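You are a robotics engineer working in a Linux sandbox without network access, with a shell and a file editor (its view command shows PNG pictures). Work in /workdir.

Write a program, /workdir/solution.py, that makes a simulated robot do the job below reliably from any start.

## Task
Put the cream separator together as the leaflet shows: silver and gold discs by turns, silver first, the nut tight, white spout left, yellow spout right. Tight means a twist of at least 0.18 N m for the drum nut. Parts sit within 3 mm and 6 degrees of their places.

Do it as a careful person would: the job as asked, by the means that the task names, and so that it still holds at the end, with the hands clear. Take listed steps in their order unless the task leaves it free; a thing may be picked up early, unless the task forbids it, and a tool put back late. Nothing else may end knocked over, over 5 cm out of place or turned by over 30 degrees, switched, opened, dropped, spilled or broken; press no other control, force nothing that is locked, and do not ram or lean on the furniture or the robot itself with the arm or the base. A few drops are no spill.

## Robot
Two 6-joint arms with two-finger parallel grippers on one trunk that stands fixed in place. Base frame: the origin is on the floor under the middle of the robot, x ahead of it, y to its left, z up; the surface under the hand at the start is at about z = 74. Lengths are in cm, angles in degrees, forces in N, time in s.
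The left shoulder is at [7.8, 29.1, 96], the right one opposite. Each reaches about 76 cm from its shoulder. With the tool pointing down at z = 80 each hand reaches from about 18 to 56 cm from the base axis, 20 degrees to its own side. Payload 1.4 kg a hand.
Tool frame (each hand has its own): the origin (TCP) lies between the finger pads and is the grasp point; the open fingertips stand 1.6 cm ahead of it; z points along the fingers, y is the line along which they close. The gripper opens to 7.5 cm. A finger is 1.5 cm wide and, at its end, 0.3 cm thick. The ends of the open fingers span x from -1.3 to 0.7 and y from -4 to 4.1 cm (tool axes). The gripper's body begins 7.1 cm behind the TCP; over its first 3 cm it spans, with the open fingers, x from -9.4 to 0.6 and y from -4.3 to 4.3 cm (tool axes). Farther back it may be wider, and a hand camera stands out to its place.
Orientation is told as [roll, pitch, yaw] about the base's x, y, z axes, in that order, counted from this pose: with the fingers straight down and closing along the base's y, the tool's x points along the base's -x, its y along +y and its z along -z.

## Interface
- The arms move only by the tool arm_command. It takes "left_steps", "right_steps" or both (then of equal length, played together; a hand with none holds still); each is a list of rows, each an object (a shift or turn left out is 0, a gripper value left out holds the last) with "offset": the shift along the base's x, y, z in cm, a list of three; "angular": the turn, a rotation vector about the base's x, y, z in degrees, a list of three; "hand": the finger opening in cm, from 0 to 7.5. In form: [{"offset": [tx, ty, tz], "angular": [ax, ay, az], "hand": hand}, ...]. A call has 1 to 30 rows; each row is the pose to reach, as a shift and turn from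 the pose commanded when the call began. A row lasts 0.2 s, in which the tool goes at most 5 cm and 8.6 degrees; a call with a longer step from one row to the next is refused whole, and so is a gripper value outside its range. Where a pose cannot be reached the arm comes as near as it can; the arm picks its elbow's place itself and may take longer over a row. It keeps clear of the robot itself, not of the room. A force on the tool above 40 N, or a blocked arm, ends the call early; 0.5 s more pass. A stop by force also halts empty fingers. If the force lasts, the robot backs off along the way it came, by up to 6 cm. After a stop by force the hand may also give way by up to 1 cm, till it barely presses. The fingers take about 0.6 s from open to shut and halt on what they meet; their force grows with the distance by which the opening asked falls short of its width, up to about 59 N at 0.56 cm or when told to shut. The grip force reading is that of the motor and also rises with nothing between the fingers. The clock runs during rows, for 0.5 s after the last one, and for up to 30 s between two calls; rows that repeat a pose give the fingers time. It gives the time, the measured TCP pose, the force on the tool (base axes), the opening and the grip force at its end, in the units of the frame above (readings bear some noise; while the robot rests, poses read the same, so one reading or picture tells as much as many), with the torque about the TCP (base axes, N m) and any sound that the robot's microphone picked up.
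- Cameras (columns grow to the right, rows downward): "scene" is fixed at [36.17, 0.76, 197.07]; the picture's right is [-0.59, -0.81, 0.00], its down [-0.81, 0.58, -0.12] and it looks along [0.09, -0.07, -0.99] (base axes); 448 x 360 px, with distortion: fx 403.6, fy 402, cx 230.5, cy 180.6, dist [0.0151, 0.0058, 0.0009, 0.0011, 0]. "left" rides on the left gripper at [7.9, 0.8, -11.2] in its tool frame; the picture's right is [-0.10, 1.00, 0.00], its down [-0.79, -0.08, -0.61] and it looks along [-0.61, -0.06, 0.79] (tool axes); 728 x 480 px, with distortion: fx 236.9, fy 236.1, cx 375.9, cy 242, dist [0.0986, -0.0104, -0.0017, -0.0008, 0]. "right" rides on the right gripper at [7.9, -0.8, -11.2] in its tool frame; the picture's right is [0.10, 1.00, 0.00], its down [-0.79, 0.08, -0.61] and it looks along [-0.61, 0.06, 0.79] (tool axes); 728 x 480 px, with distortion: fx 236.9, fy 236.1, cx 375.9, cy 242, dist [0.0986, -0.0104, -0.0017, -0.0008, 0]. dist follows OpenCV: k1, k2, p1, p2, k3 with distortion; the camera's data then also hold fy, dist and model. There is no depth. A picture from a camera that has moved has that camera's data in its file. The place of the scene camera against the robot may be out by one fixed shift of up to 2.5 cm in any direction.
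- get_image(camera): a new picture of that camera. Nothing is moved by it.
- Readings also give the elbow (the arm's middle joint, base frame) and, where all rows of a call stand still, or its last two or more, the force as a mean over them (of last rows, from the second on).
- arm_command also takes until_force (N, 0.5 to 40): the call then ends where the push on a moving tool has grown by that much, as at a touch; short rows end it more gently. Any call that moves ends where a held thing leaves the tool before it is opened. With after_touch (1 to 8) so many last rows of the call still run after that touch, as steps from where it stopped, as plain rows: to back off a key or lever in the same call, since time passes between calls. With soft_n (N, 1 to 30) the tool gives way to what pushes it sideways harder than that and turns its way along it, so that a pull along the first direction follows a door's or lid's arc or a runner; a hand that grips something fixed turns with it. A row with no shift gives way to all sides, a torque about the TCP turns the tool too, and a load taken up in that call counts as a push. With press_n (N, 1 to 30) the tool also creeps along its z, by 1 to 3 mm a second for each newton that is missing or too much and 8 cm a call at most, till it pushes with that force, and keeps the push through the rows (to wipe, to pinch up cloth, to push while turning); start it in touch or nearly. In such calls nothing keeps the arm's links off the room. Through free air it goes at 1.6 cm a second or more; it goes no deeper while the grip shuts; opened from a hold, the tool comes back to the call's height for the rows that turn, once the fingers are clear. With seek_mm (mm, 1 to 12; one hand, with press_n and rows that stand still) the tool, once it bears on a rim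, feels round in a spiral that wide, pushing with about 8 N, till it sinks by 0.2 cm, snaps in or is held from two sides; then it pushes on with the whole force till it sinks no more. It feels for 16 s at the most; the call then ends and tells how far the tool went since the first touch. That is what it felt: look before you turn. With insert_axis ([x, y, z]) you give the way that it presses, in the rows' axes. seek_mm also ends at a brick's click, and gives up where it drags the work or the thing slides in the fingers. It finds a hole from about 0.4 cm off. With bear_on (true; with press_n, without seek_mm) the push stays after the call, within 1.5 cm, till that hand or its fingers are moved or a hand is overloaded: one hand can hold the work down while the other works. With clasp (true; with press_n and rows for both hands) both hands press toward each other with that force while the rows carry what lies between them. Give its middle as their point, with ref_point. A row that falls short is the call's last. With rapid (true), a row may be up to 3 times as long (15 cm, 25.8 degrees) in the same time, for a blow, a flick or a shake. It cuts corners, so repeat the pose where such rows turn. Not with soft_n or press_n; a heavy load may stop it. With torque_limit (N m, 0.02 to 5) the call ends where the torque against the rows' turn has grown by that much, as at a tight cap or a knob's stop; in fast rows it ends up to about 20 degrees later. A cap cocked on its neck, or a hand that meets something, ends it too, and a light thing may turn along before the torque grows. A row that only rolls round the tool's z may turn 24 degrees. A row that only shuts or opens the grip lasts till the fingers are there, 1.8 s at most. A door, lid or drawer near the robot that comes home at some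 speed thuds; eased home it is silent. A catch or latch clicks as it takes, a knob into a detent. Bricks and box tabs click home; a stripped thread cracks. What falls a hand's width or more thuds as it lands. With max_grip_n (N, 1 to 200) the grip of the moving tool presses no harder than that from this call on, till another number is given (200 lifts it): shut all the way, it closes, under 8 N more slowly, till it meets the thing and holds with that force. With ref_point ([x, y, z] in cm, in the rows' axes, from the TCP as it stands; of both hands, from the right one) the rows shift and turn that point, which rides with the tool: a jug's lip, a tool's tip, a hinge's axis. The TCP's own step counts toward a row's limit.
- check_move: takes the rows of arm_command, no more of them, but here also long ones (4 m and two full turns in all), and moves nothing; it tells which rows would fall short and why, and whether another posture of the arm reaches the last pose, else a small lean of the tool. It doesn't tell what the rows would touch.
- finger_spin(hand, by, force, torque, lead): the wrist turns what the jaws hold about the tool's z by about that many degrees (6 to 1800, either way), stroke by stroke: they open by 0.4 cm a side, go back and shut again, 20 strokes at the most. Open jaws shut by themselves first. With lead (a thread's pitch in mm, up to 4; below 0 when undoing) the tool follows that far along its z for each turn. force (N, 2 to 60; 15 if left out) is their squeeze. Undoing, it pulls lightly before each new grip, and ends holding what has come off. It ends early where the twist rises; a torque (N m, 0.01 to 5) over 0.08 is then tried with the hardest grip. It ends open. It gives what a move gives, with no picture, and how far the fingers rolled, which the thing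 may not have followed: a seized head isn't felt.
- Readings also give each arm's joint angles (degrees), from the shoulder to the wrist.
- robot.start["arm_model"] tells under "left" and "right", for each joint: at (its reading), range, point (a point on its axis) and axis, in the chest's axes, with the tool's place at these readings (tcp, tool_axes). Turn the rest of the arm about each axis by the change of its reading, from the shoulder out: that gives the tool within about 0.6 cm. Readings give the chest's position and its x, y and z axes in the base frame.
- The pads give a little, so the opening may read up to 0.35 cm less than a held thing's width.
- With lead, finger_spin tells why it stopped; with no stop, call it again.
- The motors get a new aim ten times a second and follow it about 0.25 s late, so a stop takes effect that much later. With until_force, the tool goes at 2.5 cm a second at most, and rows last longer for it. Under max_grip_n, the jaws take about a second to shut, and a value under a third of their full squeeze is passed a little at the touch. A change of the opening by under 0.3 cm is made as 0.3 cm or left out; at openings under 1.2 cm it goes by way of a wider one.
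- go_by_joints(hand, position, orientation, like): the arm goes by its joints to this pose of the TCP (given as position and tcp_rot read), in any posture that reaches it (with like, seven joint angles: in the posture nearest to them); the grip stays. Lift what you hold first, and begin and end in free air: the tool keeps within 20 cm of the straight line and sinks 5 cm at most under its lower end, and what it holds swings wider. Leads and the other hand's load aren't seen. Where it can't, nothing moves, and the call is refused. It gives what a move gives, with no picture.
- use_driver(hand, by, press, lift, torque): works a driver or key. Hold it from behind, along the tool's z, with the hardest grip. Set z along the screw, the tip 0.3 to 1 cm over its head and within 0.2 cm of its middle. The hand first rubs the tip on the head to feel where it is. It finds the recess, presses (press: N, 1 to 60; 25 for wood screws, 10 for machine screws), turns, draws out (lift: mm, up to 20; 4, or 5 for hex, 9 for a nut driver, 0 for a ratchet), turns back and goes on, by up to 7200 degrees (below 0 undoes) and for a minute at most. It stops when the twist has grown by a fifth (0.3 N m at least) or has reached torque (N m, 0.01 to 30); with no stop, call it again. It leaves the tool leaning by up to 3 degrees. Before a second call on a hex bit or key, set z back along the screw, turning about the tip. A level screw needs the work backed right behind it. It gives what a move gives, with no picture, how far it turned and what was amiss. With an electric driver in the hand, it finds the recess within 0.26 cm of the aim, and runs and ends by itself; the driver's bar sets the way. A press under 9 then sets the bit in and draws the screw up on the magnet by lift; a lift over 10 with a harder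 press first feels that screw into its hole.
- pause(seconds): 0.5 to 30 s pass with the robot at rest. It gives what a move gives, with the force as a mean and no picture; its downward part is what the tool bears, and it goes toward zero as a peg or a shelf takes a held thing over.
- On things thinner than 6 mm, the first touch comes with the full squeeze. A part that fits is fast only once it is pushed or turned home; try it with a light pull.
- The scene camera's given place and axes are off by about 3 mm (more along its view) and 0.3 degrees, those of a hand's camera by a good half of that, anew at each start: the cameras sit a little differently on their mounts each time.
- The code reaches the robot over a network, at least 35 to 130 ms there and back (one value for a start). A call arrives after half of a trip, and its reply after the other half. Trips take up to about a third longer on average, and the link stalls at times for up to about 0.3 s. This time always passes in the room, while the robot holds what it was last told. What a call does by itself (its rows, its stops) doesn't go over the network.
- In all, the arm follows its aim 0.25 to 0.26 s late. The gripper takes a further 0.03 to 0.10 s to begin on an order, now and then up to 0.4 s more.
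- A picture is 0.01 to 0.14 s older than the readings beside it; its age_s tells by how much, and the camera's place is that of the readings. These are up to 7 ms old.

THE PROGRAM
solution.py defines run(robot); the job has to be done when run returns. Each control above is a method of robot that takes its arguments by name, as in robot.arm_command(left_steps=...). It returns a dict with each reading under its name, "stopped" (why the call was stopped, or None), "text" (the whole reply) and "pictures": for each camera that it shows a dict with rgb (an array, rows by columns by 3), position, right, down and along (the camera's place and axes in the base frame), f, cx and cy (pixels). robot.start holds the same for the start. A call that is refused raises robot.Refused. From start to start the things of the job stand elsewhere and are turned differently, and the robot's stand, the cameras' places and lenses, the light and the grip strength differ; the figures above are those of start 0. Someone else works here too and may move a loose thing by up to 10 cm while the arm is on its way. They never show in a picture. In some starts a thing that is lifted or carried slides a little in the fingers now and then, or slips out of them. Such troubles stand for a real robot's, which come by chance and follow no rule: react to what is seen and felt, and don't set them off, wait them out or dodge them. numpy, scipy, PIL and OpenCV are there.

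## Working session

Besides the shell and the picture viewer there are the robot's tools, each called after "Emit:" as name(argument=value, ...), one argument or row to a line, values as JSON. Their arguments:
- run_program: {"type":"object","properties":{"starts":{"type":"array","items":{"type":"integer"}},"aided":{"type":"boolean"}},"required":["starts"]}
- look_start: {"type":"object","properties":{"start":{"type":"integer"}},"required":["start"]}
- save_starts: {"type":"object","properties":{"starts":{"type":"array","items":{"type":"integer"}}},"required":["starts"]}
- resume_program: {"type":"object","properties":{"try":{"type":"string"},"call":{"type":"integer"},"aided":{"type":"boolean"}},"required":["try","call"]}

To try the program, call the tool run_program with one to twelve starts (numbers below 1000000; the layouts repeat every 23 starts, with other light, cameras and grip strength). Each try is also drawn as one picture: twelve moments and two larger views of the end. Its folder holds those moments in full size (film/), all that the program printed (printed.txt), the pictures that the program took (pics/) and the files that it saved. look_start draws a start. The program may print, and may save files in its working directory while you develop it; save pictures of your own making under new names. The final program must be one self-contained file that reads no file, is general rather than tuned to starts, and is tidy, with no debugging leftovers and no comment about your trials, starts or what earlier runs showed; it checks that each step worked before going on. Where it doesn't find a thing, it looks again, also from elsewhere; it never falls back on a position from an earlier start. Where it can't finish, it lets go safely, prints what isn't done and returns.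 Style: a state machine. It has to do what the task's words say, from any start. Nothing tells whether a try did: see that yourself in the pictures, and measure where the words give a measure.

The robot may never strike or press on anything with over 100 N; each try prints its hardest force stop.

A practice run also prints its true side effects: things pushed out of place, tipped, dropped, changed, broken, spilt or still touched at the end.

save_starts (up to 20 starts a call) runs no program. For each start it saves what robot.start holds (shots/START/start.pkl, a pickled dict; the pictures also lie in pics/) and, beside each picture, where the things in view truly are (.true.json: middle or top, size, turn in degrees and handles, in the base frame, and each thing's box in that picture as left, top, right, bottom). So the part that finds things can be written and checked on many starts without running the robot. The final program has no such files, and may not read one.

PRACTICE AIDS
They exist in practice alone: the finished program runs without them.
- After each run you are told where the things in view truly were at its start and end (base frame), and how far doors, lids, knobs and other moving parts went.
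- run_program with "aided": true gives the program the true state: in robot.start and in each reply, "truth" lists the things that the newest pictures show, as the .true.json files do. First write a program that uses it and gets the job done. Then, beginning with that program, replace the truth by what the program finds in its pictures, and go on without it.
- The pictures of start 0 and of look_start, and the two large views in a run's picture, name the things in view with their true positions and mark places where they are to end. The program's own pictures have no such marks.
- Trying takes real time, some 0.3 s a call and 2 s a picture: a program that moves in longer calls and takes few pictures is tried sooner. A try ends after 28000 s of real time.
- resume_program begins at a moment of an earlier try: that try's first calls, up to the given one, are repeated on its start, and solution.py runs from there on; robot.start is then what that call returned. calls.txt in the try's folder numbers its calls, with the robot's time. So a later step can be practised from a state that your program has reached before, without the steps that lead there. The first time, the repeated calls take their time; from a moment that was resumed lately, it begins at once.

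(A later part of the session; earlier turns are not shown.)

```bash
cd /workdir; cat src/30_arm.py
```

```text
# ---------------------------------------------------------------- the arms

STIFFNESS = np.degrees([5, 5, 5, 0.5, 0.27, 0.17])    # N m per radian
PLAY = np.radians([0.03, 0.27, 0.14, 0.6, 0.5, 0.55])    # how far friction keeps each joint behind its command
MARGINS = np.radians([[5, 5], [5, 5], [44, 5], [3, 3], [12, 12], [4, 4]])
BORNE = np.array([[10], [8], [5], [8]]) * (np.arange(6) <= [[1], [2], [3], [5]])    # N of each link that each joint bears
DRIFT = np.radians(1.0)     # how far a joint's error can follow the posture in one row
FINGER_LINES = [[(0.49, 4.12, 1.53), (0.54, 4.53, -1.02), (0.54, 5.69, -3.82)],
                [(-0.56, 3.81, 1.63), (-2.17, 3.89, 0.24), (-3.76, 4.06, -1.12)]]
FINGERS = Shape([(0, 0, 0), (0.01, 0, 0), (0, 0.01, 0)], lines=[
    (np.multiply(a, (1, side, 1)), np.multiply(b, (1, side, 1)), 1.0)
    for line in FINGER_LINES for a, b in zip(line, line[1:]) for side in (-1, 1)])
# Balls (x, z, radius) that make up a finger, and (x, y, z, radius) for the rest of the hand, in tool axes.
FINGER_BALLS = np.array([(0.55, 1.45, .15), (-0.3, 1.45, .15), (0.5, 0.5, .25), (-1.3, 0.5, .25), (0.3, -0.7, .4), (-1.3, -0.7, .4),
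                         (-2.7, -0.8, .4), (0, -2.2, .65), (-2, -2.2, .65), (-4.1, -2.3, .65), (-0.3, -4, 1), (-2.4, -4, 1),
                         (-4.5, -4, 1), (-6.6, -4.3, 1), (-0.5, -6, 1.2), (-3, -6, 1.2), (-5.6, -6, 1.2), (-8.4, -5.4, 1.2)])
HAND_BALLS = np.array([(x, y, -8.6, 1.7) for x in (-1, -4.4, -7.8) for y in (-3.3, 0, 3.3)]
                      + [(-4.4, 0, -12, 3.3), (-4.4, 0, -16.7, 3.6), (1.5, 0, -12.2, 0.9), (4, 0, -12.2, 0.9),
                         (6.2, 0, -12.2, 1.1), (8.6, 0, -12.1, 2.3)])


def placed(balls, pose):
    return np.c_[pose(balls[:, :3]), balls[:, 3]]


def jacobian(tool, points, axes):
    """The tool's shift and turn per turn of each joint."""
    return np.vstack([np.cross(axes, tool.p - points).T, axes.T])


def turn_between(a, b, axis):
    """The angle about an axis from one vector to another."""
    return np.arctan2(axis @ cross(a, b), a @ b - (a @ axis) * (b @ axis))


class Arm:
    """One arm: its kinematics, how the true hand differs from the readings, and its motions."""

    def __init__(self, robot, hand):
        self.robot, self.hand = robot, hand
        self.side = 1 if hand == "left" else -1
        start, model = robot.start, robot.start["arm_model"][hand]
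        chest = Pose(start["chest position"], squared_up(start["chest axes"]))
        used = [i for i, (low, high) in enumerate(model["range"]) if high > low]
        self.home = np.radians(model["at"])[used]
        self.limits = np.radians(model["range"])[used] + MARGINS * [1, -1]
        self.points = chest(np.array(model["point"])[used])
        self.axes = unit(np.array(model["axis"])[used]) @ chest.R.T
        self.home_tool = chest * Pose(model["tcp"], squared_up(model["tool_axes"]))
        self.wrist = self.points[5] + self.axes[5] * ((self.points[4] - self.points[5]) @ self.axes[5])
        self.offsets, self.flex, self.shift = np.zeros(6), np.zeros(6), np.zeros(3)
        self.q = self.sent = self.joints(self.read_pose(start))
        self.adrift = False     # whether the commanded pose is in doubt
        self.opening, self.squeeze = start[hand + "_grip_width"], 0.0
        self.force, self.torque = np.zeros(3), np.zeros(3)
        self.lens = View(start["pictures"][hand], hand, 7.5)
        self.mount = self.read_pose(start).inverse() * self.lens.pose
        self.lens.pose = Pose()
        self.load = self.hold = None    # the thing in the hand, and its pose in tool axes

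    # ---- kinematics

    def chain(self, q):
        """The tool's pose, and each joint's point and axis, at some joint angles."""
        moved, points, axes = Pose(), [], []
        for point, axis, angle in zip(self.points, self.axes, q - self.home):
            points.append(moved(point))
            axes.append(moved.R @ axis)
            R = turn(axis * angle)
            moved = moved * Pose(point - R @ point, R)
        return moved * self.home_tool, np.array(points), np.array(axes)

    def joints(self, pose):
        """The joint angles that give a tool pose, or None beyond the arm's length."""
        (p1, p2, p3, p4, _, _), (a1, a2, _, _, a5, a6) = self.points, self.axes
        motion = pose * self.home_tool.inverse()
        d1 = turn_between(self.wrist - p1, motion(self.wrist) - p1, a1)
        back = turn(-a1 * d1)
        R = back @ motion.R
        sense = np.sign(a2 @ cross(a5, a6))
        d5 = np.arcsin(np.clip(sense * a2 @ R @ a6, -1, 1)) - np.arcsin(sense * a2 @ a6)
        pitch = turn_between(turn(a5 * d5) @ a6, R @ a6, a2)
        d6 = turn_between(a5, (turn(a2 * pitch) @ turn(a5 * d5)).T @ R @ a5, a6)
        reach = back @ (motion(self.wrist) - p1) + p1 - turn(a2 * pitch) @ (self.wrist - p4) - p2
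        upper, fore = p3 - p2, p4 - p3
        bend = (reach @ reach - upper @ upper - fore @ fore) / (2 * np.sqrt((upper @ upper) * (fore @ fore)))
        if abs(bend) > 1:
            return None
        bent = turn_between(upper, fore, a2)
        d3 = np.sign(bent) * np.arccos(bend) - bent
        d2 = turn_between(upper + turn(a2 * d3) @ fore, reach, a2)
        return wrap(self.home + [d1, d2, d3, pitch - d2 - d3, d5, d6], 2 * np.pi)

    @staticmethod
    def weight_torques(tool, points, axes):
        """About how hard the arm's own weight turns each joint (N m)."""
        centres = np.array([(points[1] + points[2]) / 2, (points[2] + points[3]) / 2, points[4], tool((-4.4, 0, -9))])
        levers = centres[:, None] - points
        return (BORNE * (levers[..., 0] * axes[:, 1] - levers[..., 1] * axes[:, 0])).sum(0) / 100

    def errors(self, q):
        """How far the joints truly are from some readings: by their zeros, their flex and a shift of the tool."""
        chain = self.chain(q)
        return self.offsets + self.flex * self.weight_torques(*chain) + np.linalg.solve(jacobian(*chain), np.r_[self.shift, 0, 0, 0])

    def true_chain(self, q):
        return self.chain(q + self.errors(q))

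    def pose_at(self, q):
        return self.true_chain(q)[0]

    @property
    def pose(self):
        return self.pose_at(self.q)

    def solve(self, pose, slack=0.0):
        """The readings at which the tool truly has a pose, or None if it can't get there."""
        true = q = self.joints(pose)
        for _ in range(8):
            if true is None or self.room(q) < -20:
                return None
            q, last = true - self.errors(np.clip(q, *(self.limits + [-0.05, 0.05]).T)), q
            if abs(q - last).max() < 0.002:
                break
        return q if self.room(q) > -slack else None

    def room(self, q):
        """Degrees to the nearest joint limit."""
        return np.degrees(min((q - self.limits[:, 0]).min(), (self.limits[:, 1] - q).min()))

    def outward(self, point):
        return heading(np.asarray(point) - self.points[0])

    def balls(self, q, opening=None, loaded=True):
        """Centres and radii of balls that cover the fingers, the hand, the forearm and the load."""
        tool, points, _ = self.true_chain(q)
        x, z, r = FINGER_BALLS.T
        half = (self.opening if opening is None else opening) / 2
        hand = [np.c_[x, side * (half + r), z, r] for side in (-1, 1)] + [HAND_BALLS + [0, 0, 0, 0.5]]
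        if loaded and self.load:
            hand.append(placed(self.load.shape.balls, self.hold))
        links = np.vstack([np.linspace(points[2], points[3], 5), points[4]])
        return np.vstack([placed(np.vstack(hand), tool), np.c_[links, np.full(6, 4.0)]])

    # ---- motion

    def read_pose(self, reply):
        R = Rotation.from_euler("xyz", reply[self.hand + "_tcp_rot"], degrees=True).as_matrix()
        return Pose(reply[self.hand + "_position"], R @ TOOL_DOWN)

    def read(self, reply):
        """Takes in a reply. Returns why its call ended short, or None."""
        self.q = self.joints(self.read_pose(reply))
        self.opening, self.squeeze = reply[self.hand + "_grip_width"], reply[self.hand + "_gripper_force"]
        self.force, self.torque = np.array(reply[self.hand + "_ft_force"]), np.array(reply[self.hand + "_torque"])
        stopped = reply.get("stopped") or next((key for key in reply if "out of reach" in key), None)
        if stopped:
            self.sent, self.adrift = self.q, True
        return stopped

    def take_up(self):
        """In free air: commands the pose outright. Rows count from the last command, and their small errors add up."""
        pose = self.chain(self.sent)[0]
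        angles = Rotation.from_matrix(pose.R @ TOOL_DOWN).as_euler("xyz", degrees=True)
        with suppress(self.robot.Refused):
            reply = self.robot.go_by_joints(hand=self.hand, position=pose.p.tolist(), orientation=angles.tolist(),
                                            like=np.insert(np.degrees(self.sent), 2, 0).tolist())
            self.adrift = False
            self.read(reply)

    def send(self, path, opening=None, hold=0, **options):
        """Plays a path of commanded joint angles. Returns why it was stopped, or None."""
        path = list(path) + [path[-1]] * hold
        for first in range(0, len(path), 30):
            origin, rows = self.chain(self.sent)[0], []
            for q in path[first:first + 30]:
                pose = self.chain(q)[0]
                rows.append({"offset": (pose.p - origin.p).tolist(), "angular": np.degrees(turn_vector(pose.R @ origin.R.T)).tolist()})
                if opening is not None:
                    rows[-1]["hand"] = float(opening)
            reply = self.robot.arm_command(**{self.hand + "_steps": rows}, **options)
            self.sent = path[first:first + 30][-1]
            if stopped := self.read(reply):
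                return stopped
        return None

    def steps(self, a, b, stride):
        """Joint angles from a (left out) to b, so close that the tool goes a stride (cm) at most in each step."""
        samples = np.linspace(a, b, 2 + int(abs(b - a).max() / 0.15))
        poses, drift = [self.chain(q)[0] for q in samples], abs(np.diff([self.errors(q) for q in samples], axis=0)).max()
        longest = max(max(np.linalg.norm(p.p - o.p), np.degrees(np.linalg.norm(turn_vector(p.R @ o.R.T))) / 2)
                      for p, o in zip(poses, poses[1:]))
        return list(np.linspace(a, b, int(np.ceil((len(poses) - 1) * max(longest / stride, drift / DRIFT) + 1e-6)) + 1)[1:])

    def follow(self, goals, stride=3.0, pull=np.zeros(6), **options):
        """Goes through some readings. The commands lead by each joint's friction, and by its give under the load and
        under a pull (N and N cm)."""
        path, at = [self.sent], self.q
        for goal in goals:
            tool, points, axes = self.chain(goal)
            torques = pull @ jacobian(tool, points, axes)
            if self.load:
                torques += np.cross(axes, (tool * self.hold)(self.load.shape.middle) - points)[:, 2] * WEIGHTS.get(self.load.kind, 0)
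            lead = PLAY * np.clip((goal - at) / np.radians(0.15), -1, 1) + torques / 100 / STIFFNESS
            for q in self.steps(at, goal, stride):
                path += self.steps(path[-1], q + lead, 4.0)
            at = goal
        return self.send(path[1:], **options)

    def line(self, pose, start=None):
        """Readings along the straight way to a pose."""
        start = start or self.pose
        size = max(np.linalg.norm(pose.p - start.p) / 2.5, np.degrees(np.linalg.norm(turn_vector(pose.R @ start.R.T))) / 8)
        goals = [self.solve(start.toward(pose, share), 2.5) for share in np.linspace(0, 1, int(size) + 2)[1:]]
        if any(q is None for q in goals):
            raise NoWay(f"the {self.hand} arm can't reach {np.round(pose.p, 1)}")
        return goals

    def glide(self, pose, stride=1.0, **options):
        return self.follow(self.line(pose), stride, **options)

    def move(self, pose, stride=1.0, **options):
        """Goes straight to a pose, where nothing ought to stop it."""
        stopped = self.glide(pose, stride, **options)
        if stopped:
            raise Trouble(f"the {self.hand} arm was stopped: {stopped}")

    def settle(self, pose, tolerance=0.15, point=(0, 0, 0)):
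        """Goes to a pose in free air, and again until a point in tool axes has got there."""
        for _ in range(3):
            self.move(pose, hold=1)
            if np.linalg.norm((self.pose(point) - pose(point)) * [1, 1, 0.5]) < tolerance:
                return

    def seek(self):
        """Presses down and feels round for a hole. Returns how far the tool sank after it first touched."""
        reply = self.robot.arm_command(**{self.hand + "_steps": [{}, {}]}, press_n=6, seek_mm=5, insert_axis=[0, 0, -1])
        self.read(reply)
        self.sent, self.adrift = self.q, True
        return -reply.get(f"the {self.hand} tool went since the first touch", (0, 0, 0))[2]

    def holds(self):
        """Whether the fingers still press on the load."""
        return self.load is not None and self.squeeze > 4 and self.opening > max(0.1, 0.3 * PINCHES[self.load.kind].width)

    def grip(self, opening, force=200):
        """Opens or shuts the fingers; where a push from the side halts them, they get another go."""
        for _ in range(3):
            if not self.send([self.sent], opening, hold=1, max_grip_n=force):
                return

    def look(self):
        """A picture, with the camera placed as well as the arm knows it."""
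        view = View(self.robot.get_image(camera=self.hand)["pictures"][self.hand], self.hand, self.opening)
        view.arm, view.q, view.pose = self, self.q, self.pose * self.mount
        return view

    def find_fingers(self, views):
        """Sets the camera's place on the hand from the open fingers in some pictures."""
        blend = copy.copy(views[0])
        blend.tone = np.percentile([np.minimum(v.tone, 0.6) for v in views], 70, axis=0).astype(np.float32)
        blend.free, blend.pose = np.ones_like(blend.free), self.mount
        fit = Fit(blend, [(FINGERS, Pose())], Pose(), spread(0.25, 0.25, 0.05, 0.05), turned=True, blurs=(4, 3, 2, 1.3, 1, 1))
        if fit.match > 0.5:
            self.mount = fit.pose.inverse() * self.mount
        return fit
```

```bash
cd /workdir; cat src/10_vision.py
```

```text
# ---------------------------------------------------------------- pictures and edge fitting

# Outline of the left hand in its own picture, shut and wide open; the right hand is its mirror image.
FINGER_OUTLINES = np.array([
    [[[375, 209], [380, 225], [385, 330], [313, 330], [317, 300], [365, 238]],
     [[314, 214], [320, 228], [319, 360], [207, 328], [215, 313], [288, 243]]],
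    [[[378, 209], [372, 222], [372, 330], [445, 330], [432, 287], [388, 237]],
     [[441, 203], [438, 215], [449, 330], [577, 330], [540, 292], [470, 238]]]], float)
PALM_OUTLINE = np.array([[205, 318], [585, 305], [585, 480], [205, 480]], float)


class View:
    """One picture with its lens and the pose of its camera (x right, y down, z along)."""

    def __init__(self, picture, hand=None, opening=None):
        self.rgb = np.ascontiguousarray(picture["rgb"])
        self.focal = np.array([picture["f"], picture.get("fy", picture["f"])], float)
        self.centre = np.array([picture["cx"], picture["cy"]], float)
        self.dist = np.array(picture.get("dist", np.zeros(5)), float)
        self.pose = Pose(picture["position"], squared_up([picture["right"], picture["down"], picture["along"]]))
        self.size = np.array(self.rgb.shape[1::-1])
        self.white = max(float(np.percentile(self.rgb[::4, ::4, 1], 90)), 100.0)
        r, g, b = cv2.split(cv2.GaussianBlur(self.rgb.astype(np.float32), (0, 0), 0.5) / self.white)
        self.tone = cv2.merge([(r + g + b) / 3, 0.9 * (r - g), 0.7 * ((r + g) / 2 - b)])
        self.free = np.ones(self.rgb.shape[:2], np.uint8)
        if hand:
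            for outline in [f[0] + opening / 7.5 * (f[1] - f[0]) for f in FINGER_OUTLINES] + [PALM_OUTLINE]:
                outline = outline if hand == "left" else outline * [-1, 1] + [2 * self.centre[0], 0]
                cv2.fillPoly(self.free, [np.round(outline).astype(np.int32)], 0)
            self.free = cv2.erode(self.free, np.ones((9, 9), np.uint8))
        self.free[:3], self.free[-3:], self.free[:, :3], self.free[:, -3:] = 0, 0, 0, 0
        self.smooth = cv2.GaussianBlur(self.rgb, (0, 0), 1.0)

    @cached_property
    def grain(self):
        """At each pixel, the doubled direction of the edge there; its length tells how clear the edge is."""
        gx, gy = (cv2.Sobel(self.tone, cv2.CV_32F, *d, scale=1.5 / 8) for d in ((1, 0), (0, 1)))
        xx, xy, yy = (gx * gx).sum(2), (gx * gy).sum(2), (gy * gy).sum(2)
        energy = xx + yy + (0.07 * (self.tone[..., 0] + 0.2)) ** 2
        return cv2.GaussianBlur(np.dstack([xx - yy, 2 * xy]) / energy[..., None], (0, 0), 0.8)

    def likeness(self, colour, pixels):
        """How well some pixels keep within a colour's three ranges, from 0 to 1."""
        r, g, b = np.moveaxis(self.lookup(self.smooth, pixels).astype(np.float32) + 4, -1, 0)
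        out = 1.0
        for hue, (low, high), soft in zip(np.log([r / g, b / g, (r + g + b) / 3 / self.white]), colour, (0.08, 0.12, 0.3)):
            out = out * np.clip(0.5 + np.minimum(hue - low, high - hue) / (2 * soft), 0, 1)
        return out

    def project(self, points):
        """Pixels of points in the base frame; what lies outside the lens's field gets a far pixel."""
        c = (points - self.pose.p) @ self.pose.R
        depth = np.maximum(c[..., 2], 1e-3)
        x, y = c[..., 0] / depth, c[..., 1] / depth
        r2 = np.minimum(x * x + y * y, 4.0)
        k1, k2, p1, p2, k3 = self.dist
        k = 1 + r2 * (k1 + r2 * (k2 + r2 * k3))
        uv = np.stack([x * k + 2 * p1 * x * y + p2 * (r2 + 2 * x * x),
                       y * k + 2 * p2 * x * y + p1 * (r2 + 2 * y * y)], -1)
        return np.where(r2[..., None] < 4.0, uv * self.focal + self.centre, -1e3)

    def sees(self, pixels):
        i = np.clip(np.round(pixels).astype(int), 0, self.size - 1)
        return self.free[i[..., 1], i[..., 0]] > 0

    def pixel_size(self, point):
        """About how many centimetres a pixel spans at that point."""
        return max((point - self.pose.p) @ self.pose.axis, 4.0) / self.focal[0]

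    @staticmethod
    def lookup(image, pixels):
        """Bilinear values of an image at an array of pixels of any shape."""
        flat = pixels.reshape(-1, 2)
        padded = np.zeros((len(flat) // 512 * 512 + 512, 2), np.float32)
        padded[:len(flat)] = flat
        out = cv2.remap(image, padded.reshape(-1, 512, 2), None, cv2.INTER_LINEAR, borderMode=cv2.BORDER_REPLICATE)
        return out.reshape(len(padded), -1)[:len(flat)].reshape(pixels.shape[:-1] + image.shape[2:])

    def share(self, colour, points):
        """The mean likeness to a colour over the last axis of some points, and the part of them in sight."""
        pixels = self.project(points)
        seen = self.sees(pixels)
        return (self.likeness(colour, pixels) * seen).sum(-1) / (seen.sum(-1) + 1e-6), seen.mean(-1)

    def edge_peaks(self, pixels, normals, reach):
        """For each point: the offsets of the edges along its normal, and how telling each is (0 to 1)."""
        s = np.arange(-reach - 1.5, reach + 1.6, 0.5)
        line = pixels[:, None] + s[:, None] * normals[:, None]
        side = 1.2 * normals[:, None, ::-1] * [1, -1]
        tone = sum(self.lookup(self.tone, line + k * side) for k in (-1, 0, 1)) / 3
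        step = np.linalg.norm(tone[:, 3:] - tone[:, :-3], axis=2)
        clear = self.sees(line)
        a, b, c = step[:, :-2], step[:, 1:-1], step[:, 2:]
        peak = (b > a) & (b >= c) & clear[:, 4:-1] & clear[:, 1:-4]
        offsets = (s[4:-1] + s[1:-4]) / 2 + 0.25 * (a - c) / np.minimum(a - 2 * b + c, -1e-6) * peak
        faint = 0.06 * ((tone[:, 4:-1, 0] + tone[:, 1:-4, 0]) / 2 + 0.2)
        return offsets, peak * b * b / (b * b + faint * faint)

    def edge_score(self, points, tangents, weights):
        """How well edges through the points, along the tangents, fit the picture; sums over the last axis."""
        pixels = self.project(points)
        t = self.project(points + 0.02 * tangents) - pixels
        t /= np.linalg.norm(t, axis=-1, keepdims=True) + 1e-9
        facing = np.stack([t[..., 1] ** 2 - t[..., 0] ** 2, -2 * t[..., 0] * t[..., 1]], -1)
        weights = weights * self.sees(pixels)
        return (weights * (self.lookup(self.grain, pixels) * facing).sum(-1)).sum(-1), weights.sum(-1)


class Shape:
    """A body of revolution, by a closed profile of (radius, height, weight of the edge at that corner).

    Lines (start, end, weight) and rods (start, end, radius, weight) are what tells its turn about its axis."""

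    def __init__(self, profile, colour=None, lines=(), rods=(), period=360.0):
        self.profile = np.array(profile, float)
        self.colour, self.period = colour, period
        self.lines = [(np.array(a, float), np.array(b, float), w) for a, b, w in lines]
        self.rods = [(np.array(a, float), np.array(b, float), r, w) for a, b, r, w in rods]
        self.radius, self.height = self.profile[:, :2].max(0)
        self.middle = UP * self.height / 2
        self.extent = max([np.hypot(self.radius, self.height / 2)] + [np.linalg.norm(b - self.middle) + r for _, b, r, _ in self.rods])

    def skin(self, count):
        """Points spread evenly over the surface."""
        corners = self.profile[:, :2]
        areas = np.linalg.norm(np.diff(corners, axis=0), axis=1) * (corners[1:, 0] + corners[:-1, 0])
        edges = np.r_[0, np.cumsum(areas)] / areas.sum()
        r, z = (np.interp((np.arange(count) + 0.5) / count, edges, c) for c in corners.T)
        a = 2.39996 * np.arange(count)
        return np.c_[r * np.cos(a), r * np.sin(a), z]

    @cached_property
    def landmarks(self):
        """A few points that span the body."""
        return np.vstack([self.skin(14)] + [rod[:2] for rod in self.rods])

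    @cached_property
    def balls(self):
        """Centres and radii of small balls that stand for the body when it is carried."""
        out = [np.c_[self.skin(160), np.zeros(160)]]
        out += [np.c_[np.linspace(a, b, 6), np.full(6, r)] for a, b, r, _ in self.rods]
        return np.vstack(out)

    @cached_property
    def distance_map(self):
        solid = np.zeros((int(20 * (self.height + 4)), int(20 * (self.radius + 2))), np.uint8)
        cv2.fillPoly(solid, [np.round(20 * (self.profile[:, :2] + [0, 2])).astype(np.int32)], 1)
        return (cv2.distanceTransform(1 - solid, cv2.DIST_L2, 5) - cv2.distanceTransform(solid, cv2.DIST_L2, 5)) / 20

    def distance(self, points):
        """Signed distance of points in the body's frame from its surface."""
        place = np.stack([np.hypot(points[..., 0], points[..., 1]), points[..., 2] + 2], -1)
        inside = np.clip(place, 0, [self.radius + 1.9, self.height + 3.9])
        out = View.lookup(self.distance_map, 20 * inside) + 0.8 * np.linalg.norm(place - inside, axis=-1)
        for a, b, r, _ in self.rods:
            u = np.clip((points - a) @ (b - a) / ((b - a) @ (b - a)), 0, 1)
            out = np.minimum(out, np.linalg.norm(points - a - u[..., None] * (b - a), axis=-1) - r)
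        return out

    def hides(self, eye, points):
        """Which points lie behind the body as seen from the eye (all in the body's frame)."""
        (r0, z0), (r1, z1) = self.profile[:, :2].T, np.roll(self.profile[:, :2], -1, 0).T
        z1 = np.where(abs(z1 - z0) < 1e-3, z0 + 1e-3, z1)
        d = unit(eye - points)
        slope = (r1 - r0) / (z1 - z0)
        r = r0 + slope * (points[:, 2:] - z0)
        dr = slope * d[:, 2:]
        a = (d[:, :2] ** 2).sum(1)[:, None] - dr * dr
        b = (d[:, :2] * points[:, :2]).sum(1)[:, None] - r * dr
        c = (points[:, :2] ** 2).sum(1)[:, None] - r * r
        det = b * b - a * c
        root = np.sqrt(np.maximum(det, 0))
        far = np.linalg.norm(eye - points, axis=1)[:, None]
        hidden = np.zeros(len(points), bool)
        for sign in (-1, 1):
            t = (-b + sign * root) / np.where(abs(a) < 1e-9, 1e-9, a)
            u = (points[:, 2:] + t * d[:, 2:] - z0) / (z1 - z0)
            hidden |= ((det > 0) & (t > 0.08) & (t < far) & (u >= 0) & (u <= 1)).any(1)
        return hidden

    @staticmethod
    def stroke(a, b, weight, spacing, place=-1.0):
        n = int(np.clip(np.linalg.norm(b - a) / spacing, 2, 40))
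        u = (np.arange(n)[:, None] + 0.5) / n
        return np.c_[a + u * (b - a), np.tile(np.r_[unit(b - a), weight], (n, 1)), place + u]

    def round_edges(self, eye, spacing):
        found = []
        far, bearing = np.hypot(eye[0], eye[1]), np.arctan2(eye[1], eye[0])
        for i, (r, z, weight) in enumerate(self.profile):
            if weight > 0:
                n = int(np.clip(2 * np.pi * r / spacing, 12, 140))
                a = bearing + (np.arange(n) + 0.5) * 2 * np.pi / n
                c, s, one = np.cos(a), np.sin(a), np.ones(n)
                found.append(np.c_[r * c, r * s, z * one, -s, c, 0 * one, weight * one, i * one])
            r1, z1 = self.profile[(i + 1) % len(self.profile), :2]
            grazing = (r - (r1 - r) / (z1 - z) * (z - eye[2])) / (far + 1e-6) if z1 - z > 0.35 else 1.0
            if abs(grazing) < 0.97:
                for a in np.degrees(bearing + np.array([-1, 1]) * np.arccos(grazing)):
                    found.append(self.stroke(r * level(a) + z * UP, r1 * level(a) + z1 * UP, 1.0, spacing, i))
        return found

    def straight_edges(self, eye, spacing):
        found = [self.stroke(a, b, weight, spacing) for a, b, weight in self.lines]
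        for a, b, r, weight in self.rods:
            side = r * unit(np.cross(b - a, eye - a))
            found += [self.stroke(a + k * side, b + k * side, weight, spacing) for k in (-1, 1) if weight]
        return found

    def outline(self, eye, spacing, round_edges=True, straight_edges=False):
        """Points, tangents, weights and profile places of the edges that show from the eye."""
        found = np.vstack([np.zeros((0, 8))] + (self.round_edges(eye, spacing) if round_edges else [])
                          + (self.straight_edges(eye, spacing) if straight_edges else []))
        found = found[~self.hides(eye, found[:, :3] + 0.01 * unit(found[:, :3] * [1, 1, 0] + 1e-9))]
        return found[:, :3], found[:, 3:6], found[:, 6], found[:, 7]


class Trace:
    """A body's expected edges in one view, and the picture's edges near them."""

    def __init__(self, view, shape, pose, reach, hiders=(), turned=False):
        spacing = 4.0 * view.pixel_size(pose(shape.middle))
        local, tangents, weights, places = shape.outline(pose.inverse()(view.pose.p), spacing, True, turned)
        points = pose(local)
        pixels = view.project(points)
        along = view.project(pose(local + 0.02 * tangents)) - pixels
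        keep = view.sees(pixels) & (np.linalg.norm(along, axis=1) > 0.016 / spacing)
        for other, other_pose in hiders:
            back = other_pose.inverse()
            keep[keep] = ~other.hides(back(view.pose.p), back(points[keep]))
        self.shown = weights[keep].sum() / (weights.sum() + 1e-9)
        self.points, self.pixels, self.weights, self.places = points[keep], pixels[keep], weights[keep], places[keep]
        normals = unit(along[keep])[:, ::-1] * [1, -1]
        moved = view.project(self.points[:, None] + 0.01 * np.eye(3)) - self.pixels[:, None]
        self.slope = np.einsum("nij,nj->ni", moved, normals) / 0.01
        self.offsets, self.telling = view.edge_peaks(self.pixels, normals, reach)

    def jacobian(self, about):
        """Pixels along each normal per shift of the body and per turn of it about a point."""
        return np.c_[self.slope, np.cross(self.points - about, self.slope)]

    def pull(self, shift, blur):
        """Where the nearby edges draw each point, and how firmly."""
        w = self.telling * np.exp(-0.5 * ((self.offsets - shift[:, None]) / blur) ** 2)
        total = w.sum(1)
        return (w * self.offsets).sum(1) / (total + 1e-9), self.weights * total / (total + 0.25)

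    def hits(self):
        """The weight of the expected edges that the picture shows."""
        return float(self.weights @ (self.telling * np.exp(-0.5 * (self.offsets / 0.8) ** 2)).max(1, initial=0))


def spread(across, up, lean, turn_=0.1):
    """Covariance of a pose from how far it may be off: level and upright (cm), lean and turn (degrees)."""
    return np.diag(np.r_[across, across, up, np.radians([lean, lean, turn_])] ** 2)


def levered(doubt, lever):
    """The covariance of a pose at the end of a lever from the point to which a covariance refers."""
    slope = np.block([[np.eye(3), np.cross(lever, np.eye(3))], [np.zeros((3, 3)), np.eye(3)]])
    return slope @ doubt @ slope.T


BLURS = (2, 1.3, 0.9, 0.8)
WIDE_BLURS = (8, 5, 3.5, 2.5, 1.8, 1.3, 0.9, 0.8)


class Fit:
    """A rigid group of bodies [(shape, pose in the group)], moved from a guess onto the edges of one picture or more."""

    def __init__(self, view, group, guess, doubt, hiders=(), turned=False, blurs=BLURS, expected=None, more=()):
        self.view, self.more, self.group, self.hiders, self.turned, self.pose = view, more, group, list(hiders), turned, guess
        expected = expected or guess
        prior = np.linalg.inv(doubt)
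        for blur in blurs:
            traces = self.trace(2.5 * blur + 0.5)
            slopes = [t.jacobian(self.pose.p) for t in traces]
            off = np.r_[self.pose.p - expected.p, turn_vector(self.pose.R @ expected.R.T)]
            trust = 1 / blur ** 2 / (1 + sum(t.weights.sum() for t in traces) / 150)
            step = np.zeros(6)
            for _ in range(4):
                self.information, pull = np.zeros((6, 6)), -prior @ off
                for t, J in zip(traces, slopes):
                    aim, w = t.pull(J @ step, blur)
                    self.information += trust * J.T @ (J * w[:, None])
                    pull += trust * J.T @ (w * aim)
                step = np.linalg.solve(self.information + prior, pull)
            self.pose = Pose(self.pose.p + step[:3], turn(step[3:]) @ self.pose.R)
        self.doubt = np.linalg.inv(self.information + prior)
        self.traces = self.trace(2.0)
        self.weight = sum(t.weights.sum() for t in self.traces)
        self.match = sum(t.hits() for t in self.traces) / (self.weight + 5.0)
        self.shown = self.traces[0].shown

    def trace(self, reach):
        bodies = [(shape, self.pose * place) for shape, place in self.group]
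        return [Trace(view, *body, reach, self.hiders + [b for b in bodies if b is not body], self.turned)
                for view in (self.view, *self.more) for body in bodies]


def best_fit(view, shape, guesses, doubt, hiders, blurs=BLURS, expected=None):
    """The best of a body's fits from some guesses; the first has a small lead."""
    fits = [Fit(view, [(shape, Pose())], guess, doubt, hiders, True, blurs, expected) for guess in guesses]
    return max(fits, key=lambda fit: fit.match + 0.02 * (fit is fits[0]))


def turned_about(shape, pose):
    """A pose, and the same turned a little either way if that shows on the body."""
    return [pose] + [pose * Pose(R=spin(angle)) for angle in (-7, -3.5, 3.5, 7) if shape.lines]


def shift_scores(view, shape, pose, shifts, hiders):
    """For each of some small shifts of a body: how much of its outline a picture shows, and how much it could."""
    spacing = max(5 * view.pixel_size(pose(shape.middle)), 0.12 * shape.radius)
    local, tangents, weights, _ = shape.outline(pose.inverse()(view.pose.p), spacing)
    points, keep = pose(local), np.ones(len(local), bool)
    for other, other_pose in hiders:
        keep &= ~other.hides(other_pose.inverse()(view.pose.p), other_pose.inverse()(points))
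    points, tangents, weights = points[keep], tangents[keep] @ pose.R.T, weights[keep]
    t = view.project(points + 0.02 * tangents) - view.project(points)
    t /= np.linalg.norm(t, axis=1, keepdims=True) + 1e-9
    facing = np.c_[t[:, 1] ** 2 - t[:, 0] ** 2, -2 * t[:, 0] * t[:, 1]]
    pixels = view.project(points + shifts[:, None])
    w = weights * view.sees(pixels)
    return np.array([(w * (view.lookup(view.grain, pixels) * facing).sum(2)).sum(1), w.sum(1) + 0.2 * weights.sum() + 1])


def align(view, shape, pose, reach, depth, hiders=()):
    """The pose shifted across the line of sight and along it to where the edges fit best, and that score."""
    sight = unit(pose(shape.middle) - view.pose.p)
    size = view.pixel_size(pose(shape.middle))
    across = unit(np.cross(sight, view.pose.R[:, 1]))
    s = np.arange(-np.ceil(reach / size / 1.3), np.ceil(reach / size / 1.3) + 1) * size * 1.3
    shifts = (s[:, None, None] * across + s[None, :, None] * np.cross(sight, across)).reshape(-1, 3)
    shifts = shifts[np.linalg.norm(shifts, axis=1) < reach + size]
    stride = 1.5 * size * np.linalg.norm(pose.p - view.pose.p) / max(shape.radius, shape.height / 2)
    layers = stride * np.arange(-np.round(depth / stride), np.round(depth / stride) + 1)
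    shifts = (shifts + layers[:, None, None] * sight).reshape(-1, 3)
    scores = np.concatenate([np.divide(*shift_scores(view, shape, pose, some, hiders)) for some in np.array_split(shifts, len(shifts) // 5000 + 1)])
    return pose.shifted(shifts[scores.argmax()]), scores.max()


def turn_scores(view, shape, pose, turns, hiders=()):
    """Evidence in one picture for each of some turns (degrees) of a body about its own axis."""
    scores = []
    for angle in turns:
        turned = pose * Pose(R=spin(angle))
        local, tangents, weights, _ = shape.outline(turned.inverse()(view.pose.p), 0.3, False, True)
        points = turned(local)
        for other, other_pose in hiders:
            weights = weights * ~other.hides(other_pose.inverse()(view.pose.p), other_pose.inverse()(points))
        total, weight = view.edge_score(points, tangents @ turned.R.T, weights)
        scores.append(total - 0.15 * weight)
    return np.array(scores)


def colour_peaks(view, shape, rest, area, count):
    """The places in an area (x and y limits) where a body resting as given would best cover its colour."""
    step = float(np.clip(0.2 * shape.radius, 0.4, 0.9))
    x, y = np.meshgrid(np.arange(*area[0], step), np.arange(*area[1], step))
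    places = np.stack([x, y, 0 * x], -1)
    middles = places + rest(shape.middle)
    near = view.sees(view.project(middles)) & (np.linalg.norm(middles - view.pose.p, axis=2) < 32 + 4 * shape.radius)
    score = np.zeros(x.shape, np.float32)
    score[near], seen = view.share(shape.colour, places[near][:, None] + rest(0.9 * (shape.skin(36) - shape.middle) + shape.middle))
    near[near] = (score[near] > 0.3) & (seen > 0.55)
    score[~near] = 0
    skin = rest(shape.skin(36)) - rest(shape.middle)
    sight = unit(middles[near] - view.pose.p)[:, None]
    flat = skin - (skin * sight).sum(2, keepdims=True) * sight
    across = unit(np.cross(sight, UP))
    a = np.radians(np.arange(0, 360, 30))[:, None]
    ways = np.cos(a) * across + np.sin(a) * np.cross(sight, across)
    halo = ways * (np.einsum("nkj,nmj->nkm", ways, flat).max(2, keepdims=True) * 1.1 + 0.6)
    score[near] -= 0.6 * view.share(shape.colour, middles[near][:, None] + halo)[0]
    window = np.ones((2 * int(0.8 * shape.radius / step) + 1,) * 2, np.uint8)
    score += 1e-5 * np.random.default_rng(0).random(score.shape).astype(np.float32)
    peaks = np.argwhere((score == cv2.dilate(score, window)) & (score > 0.2))
    return [rest.shifted(places[i, j]) for i, j in sorted(peaks, key=lambda p: -score[p[0], p[1]])[:count]]
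```

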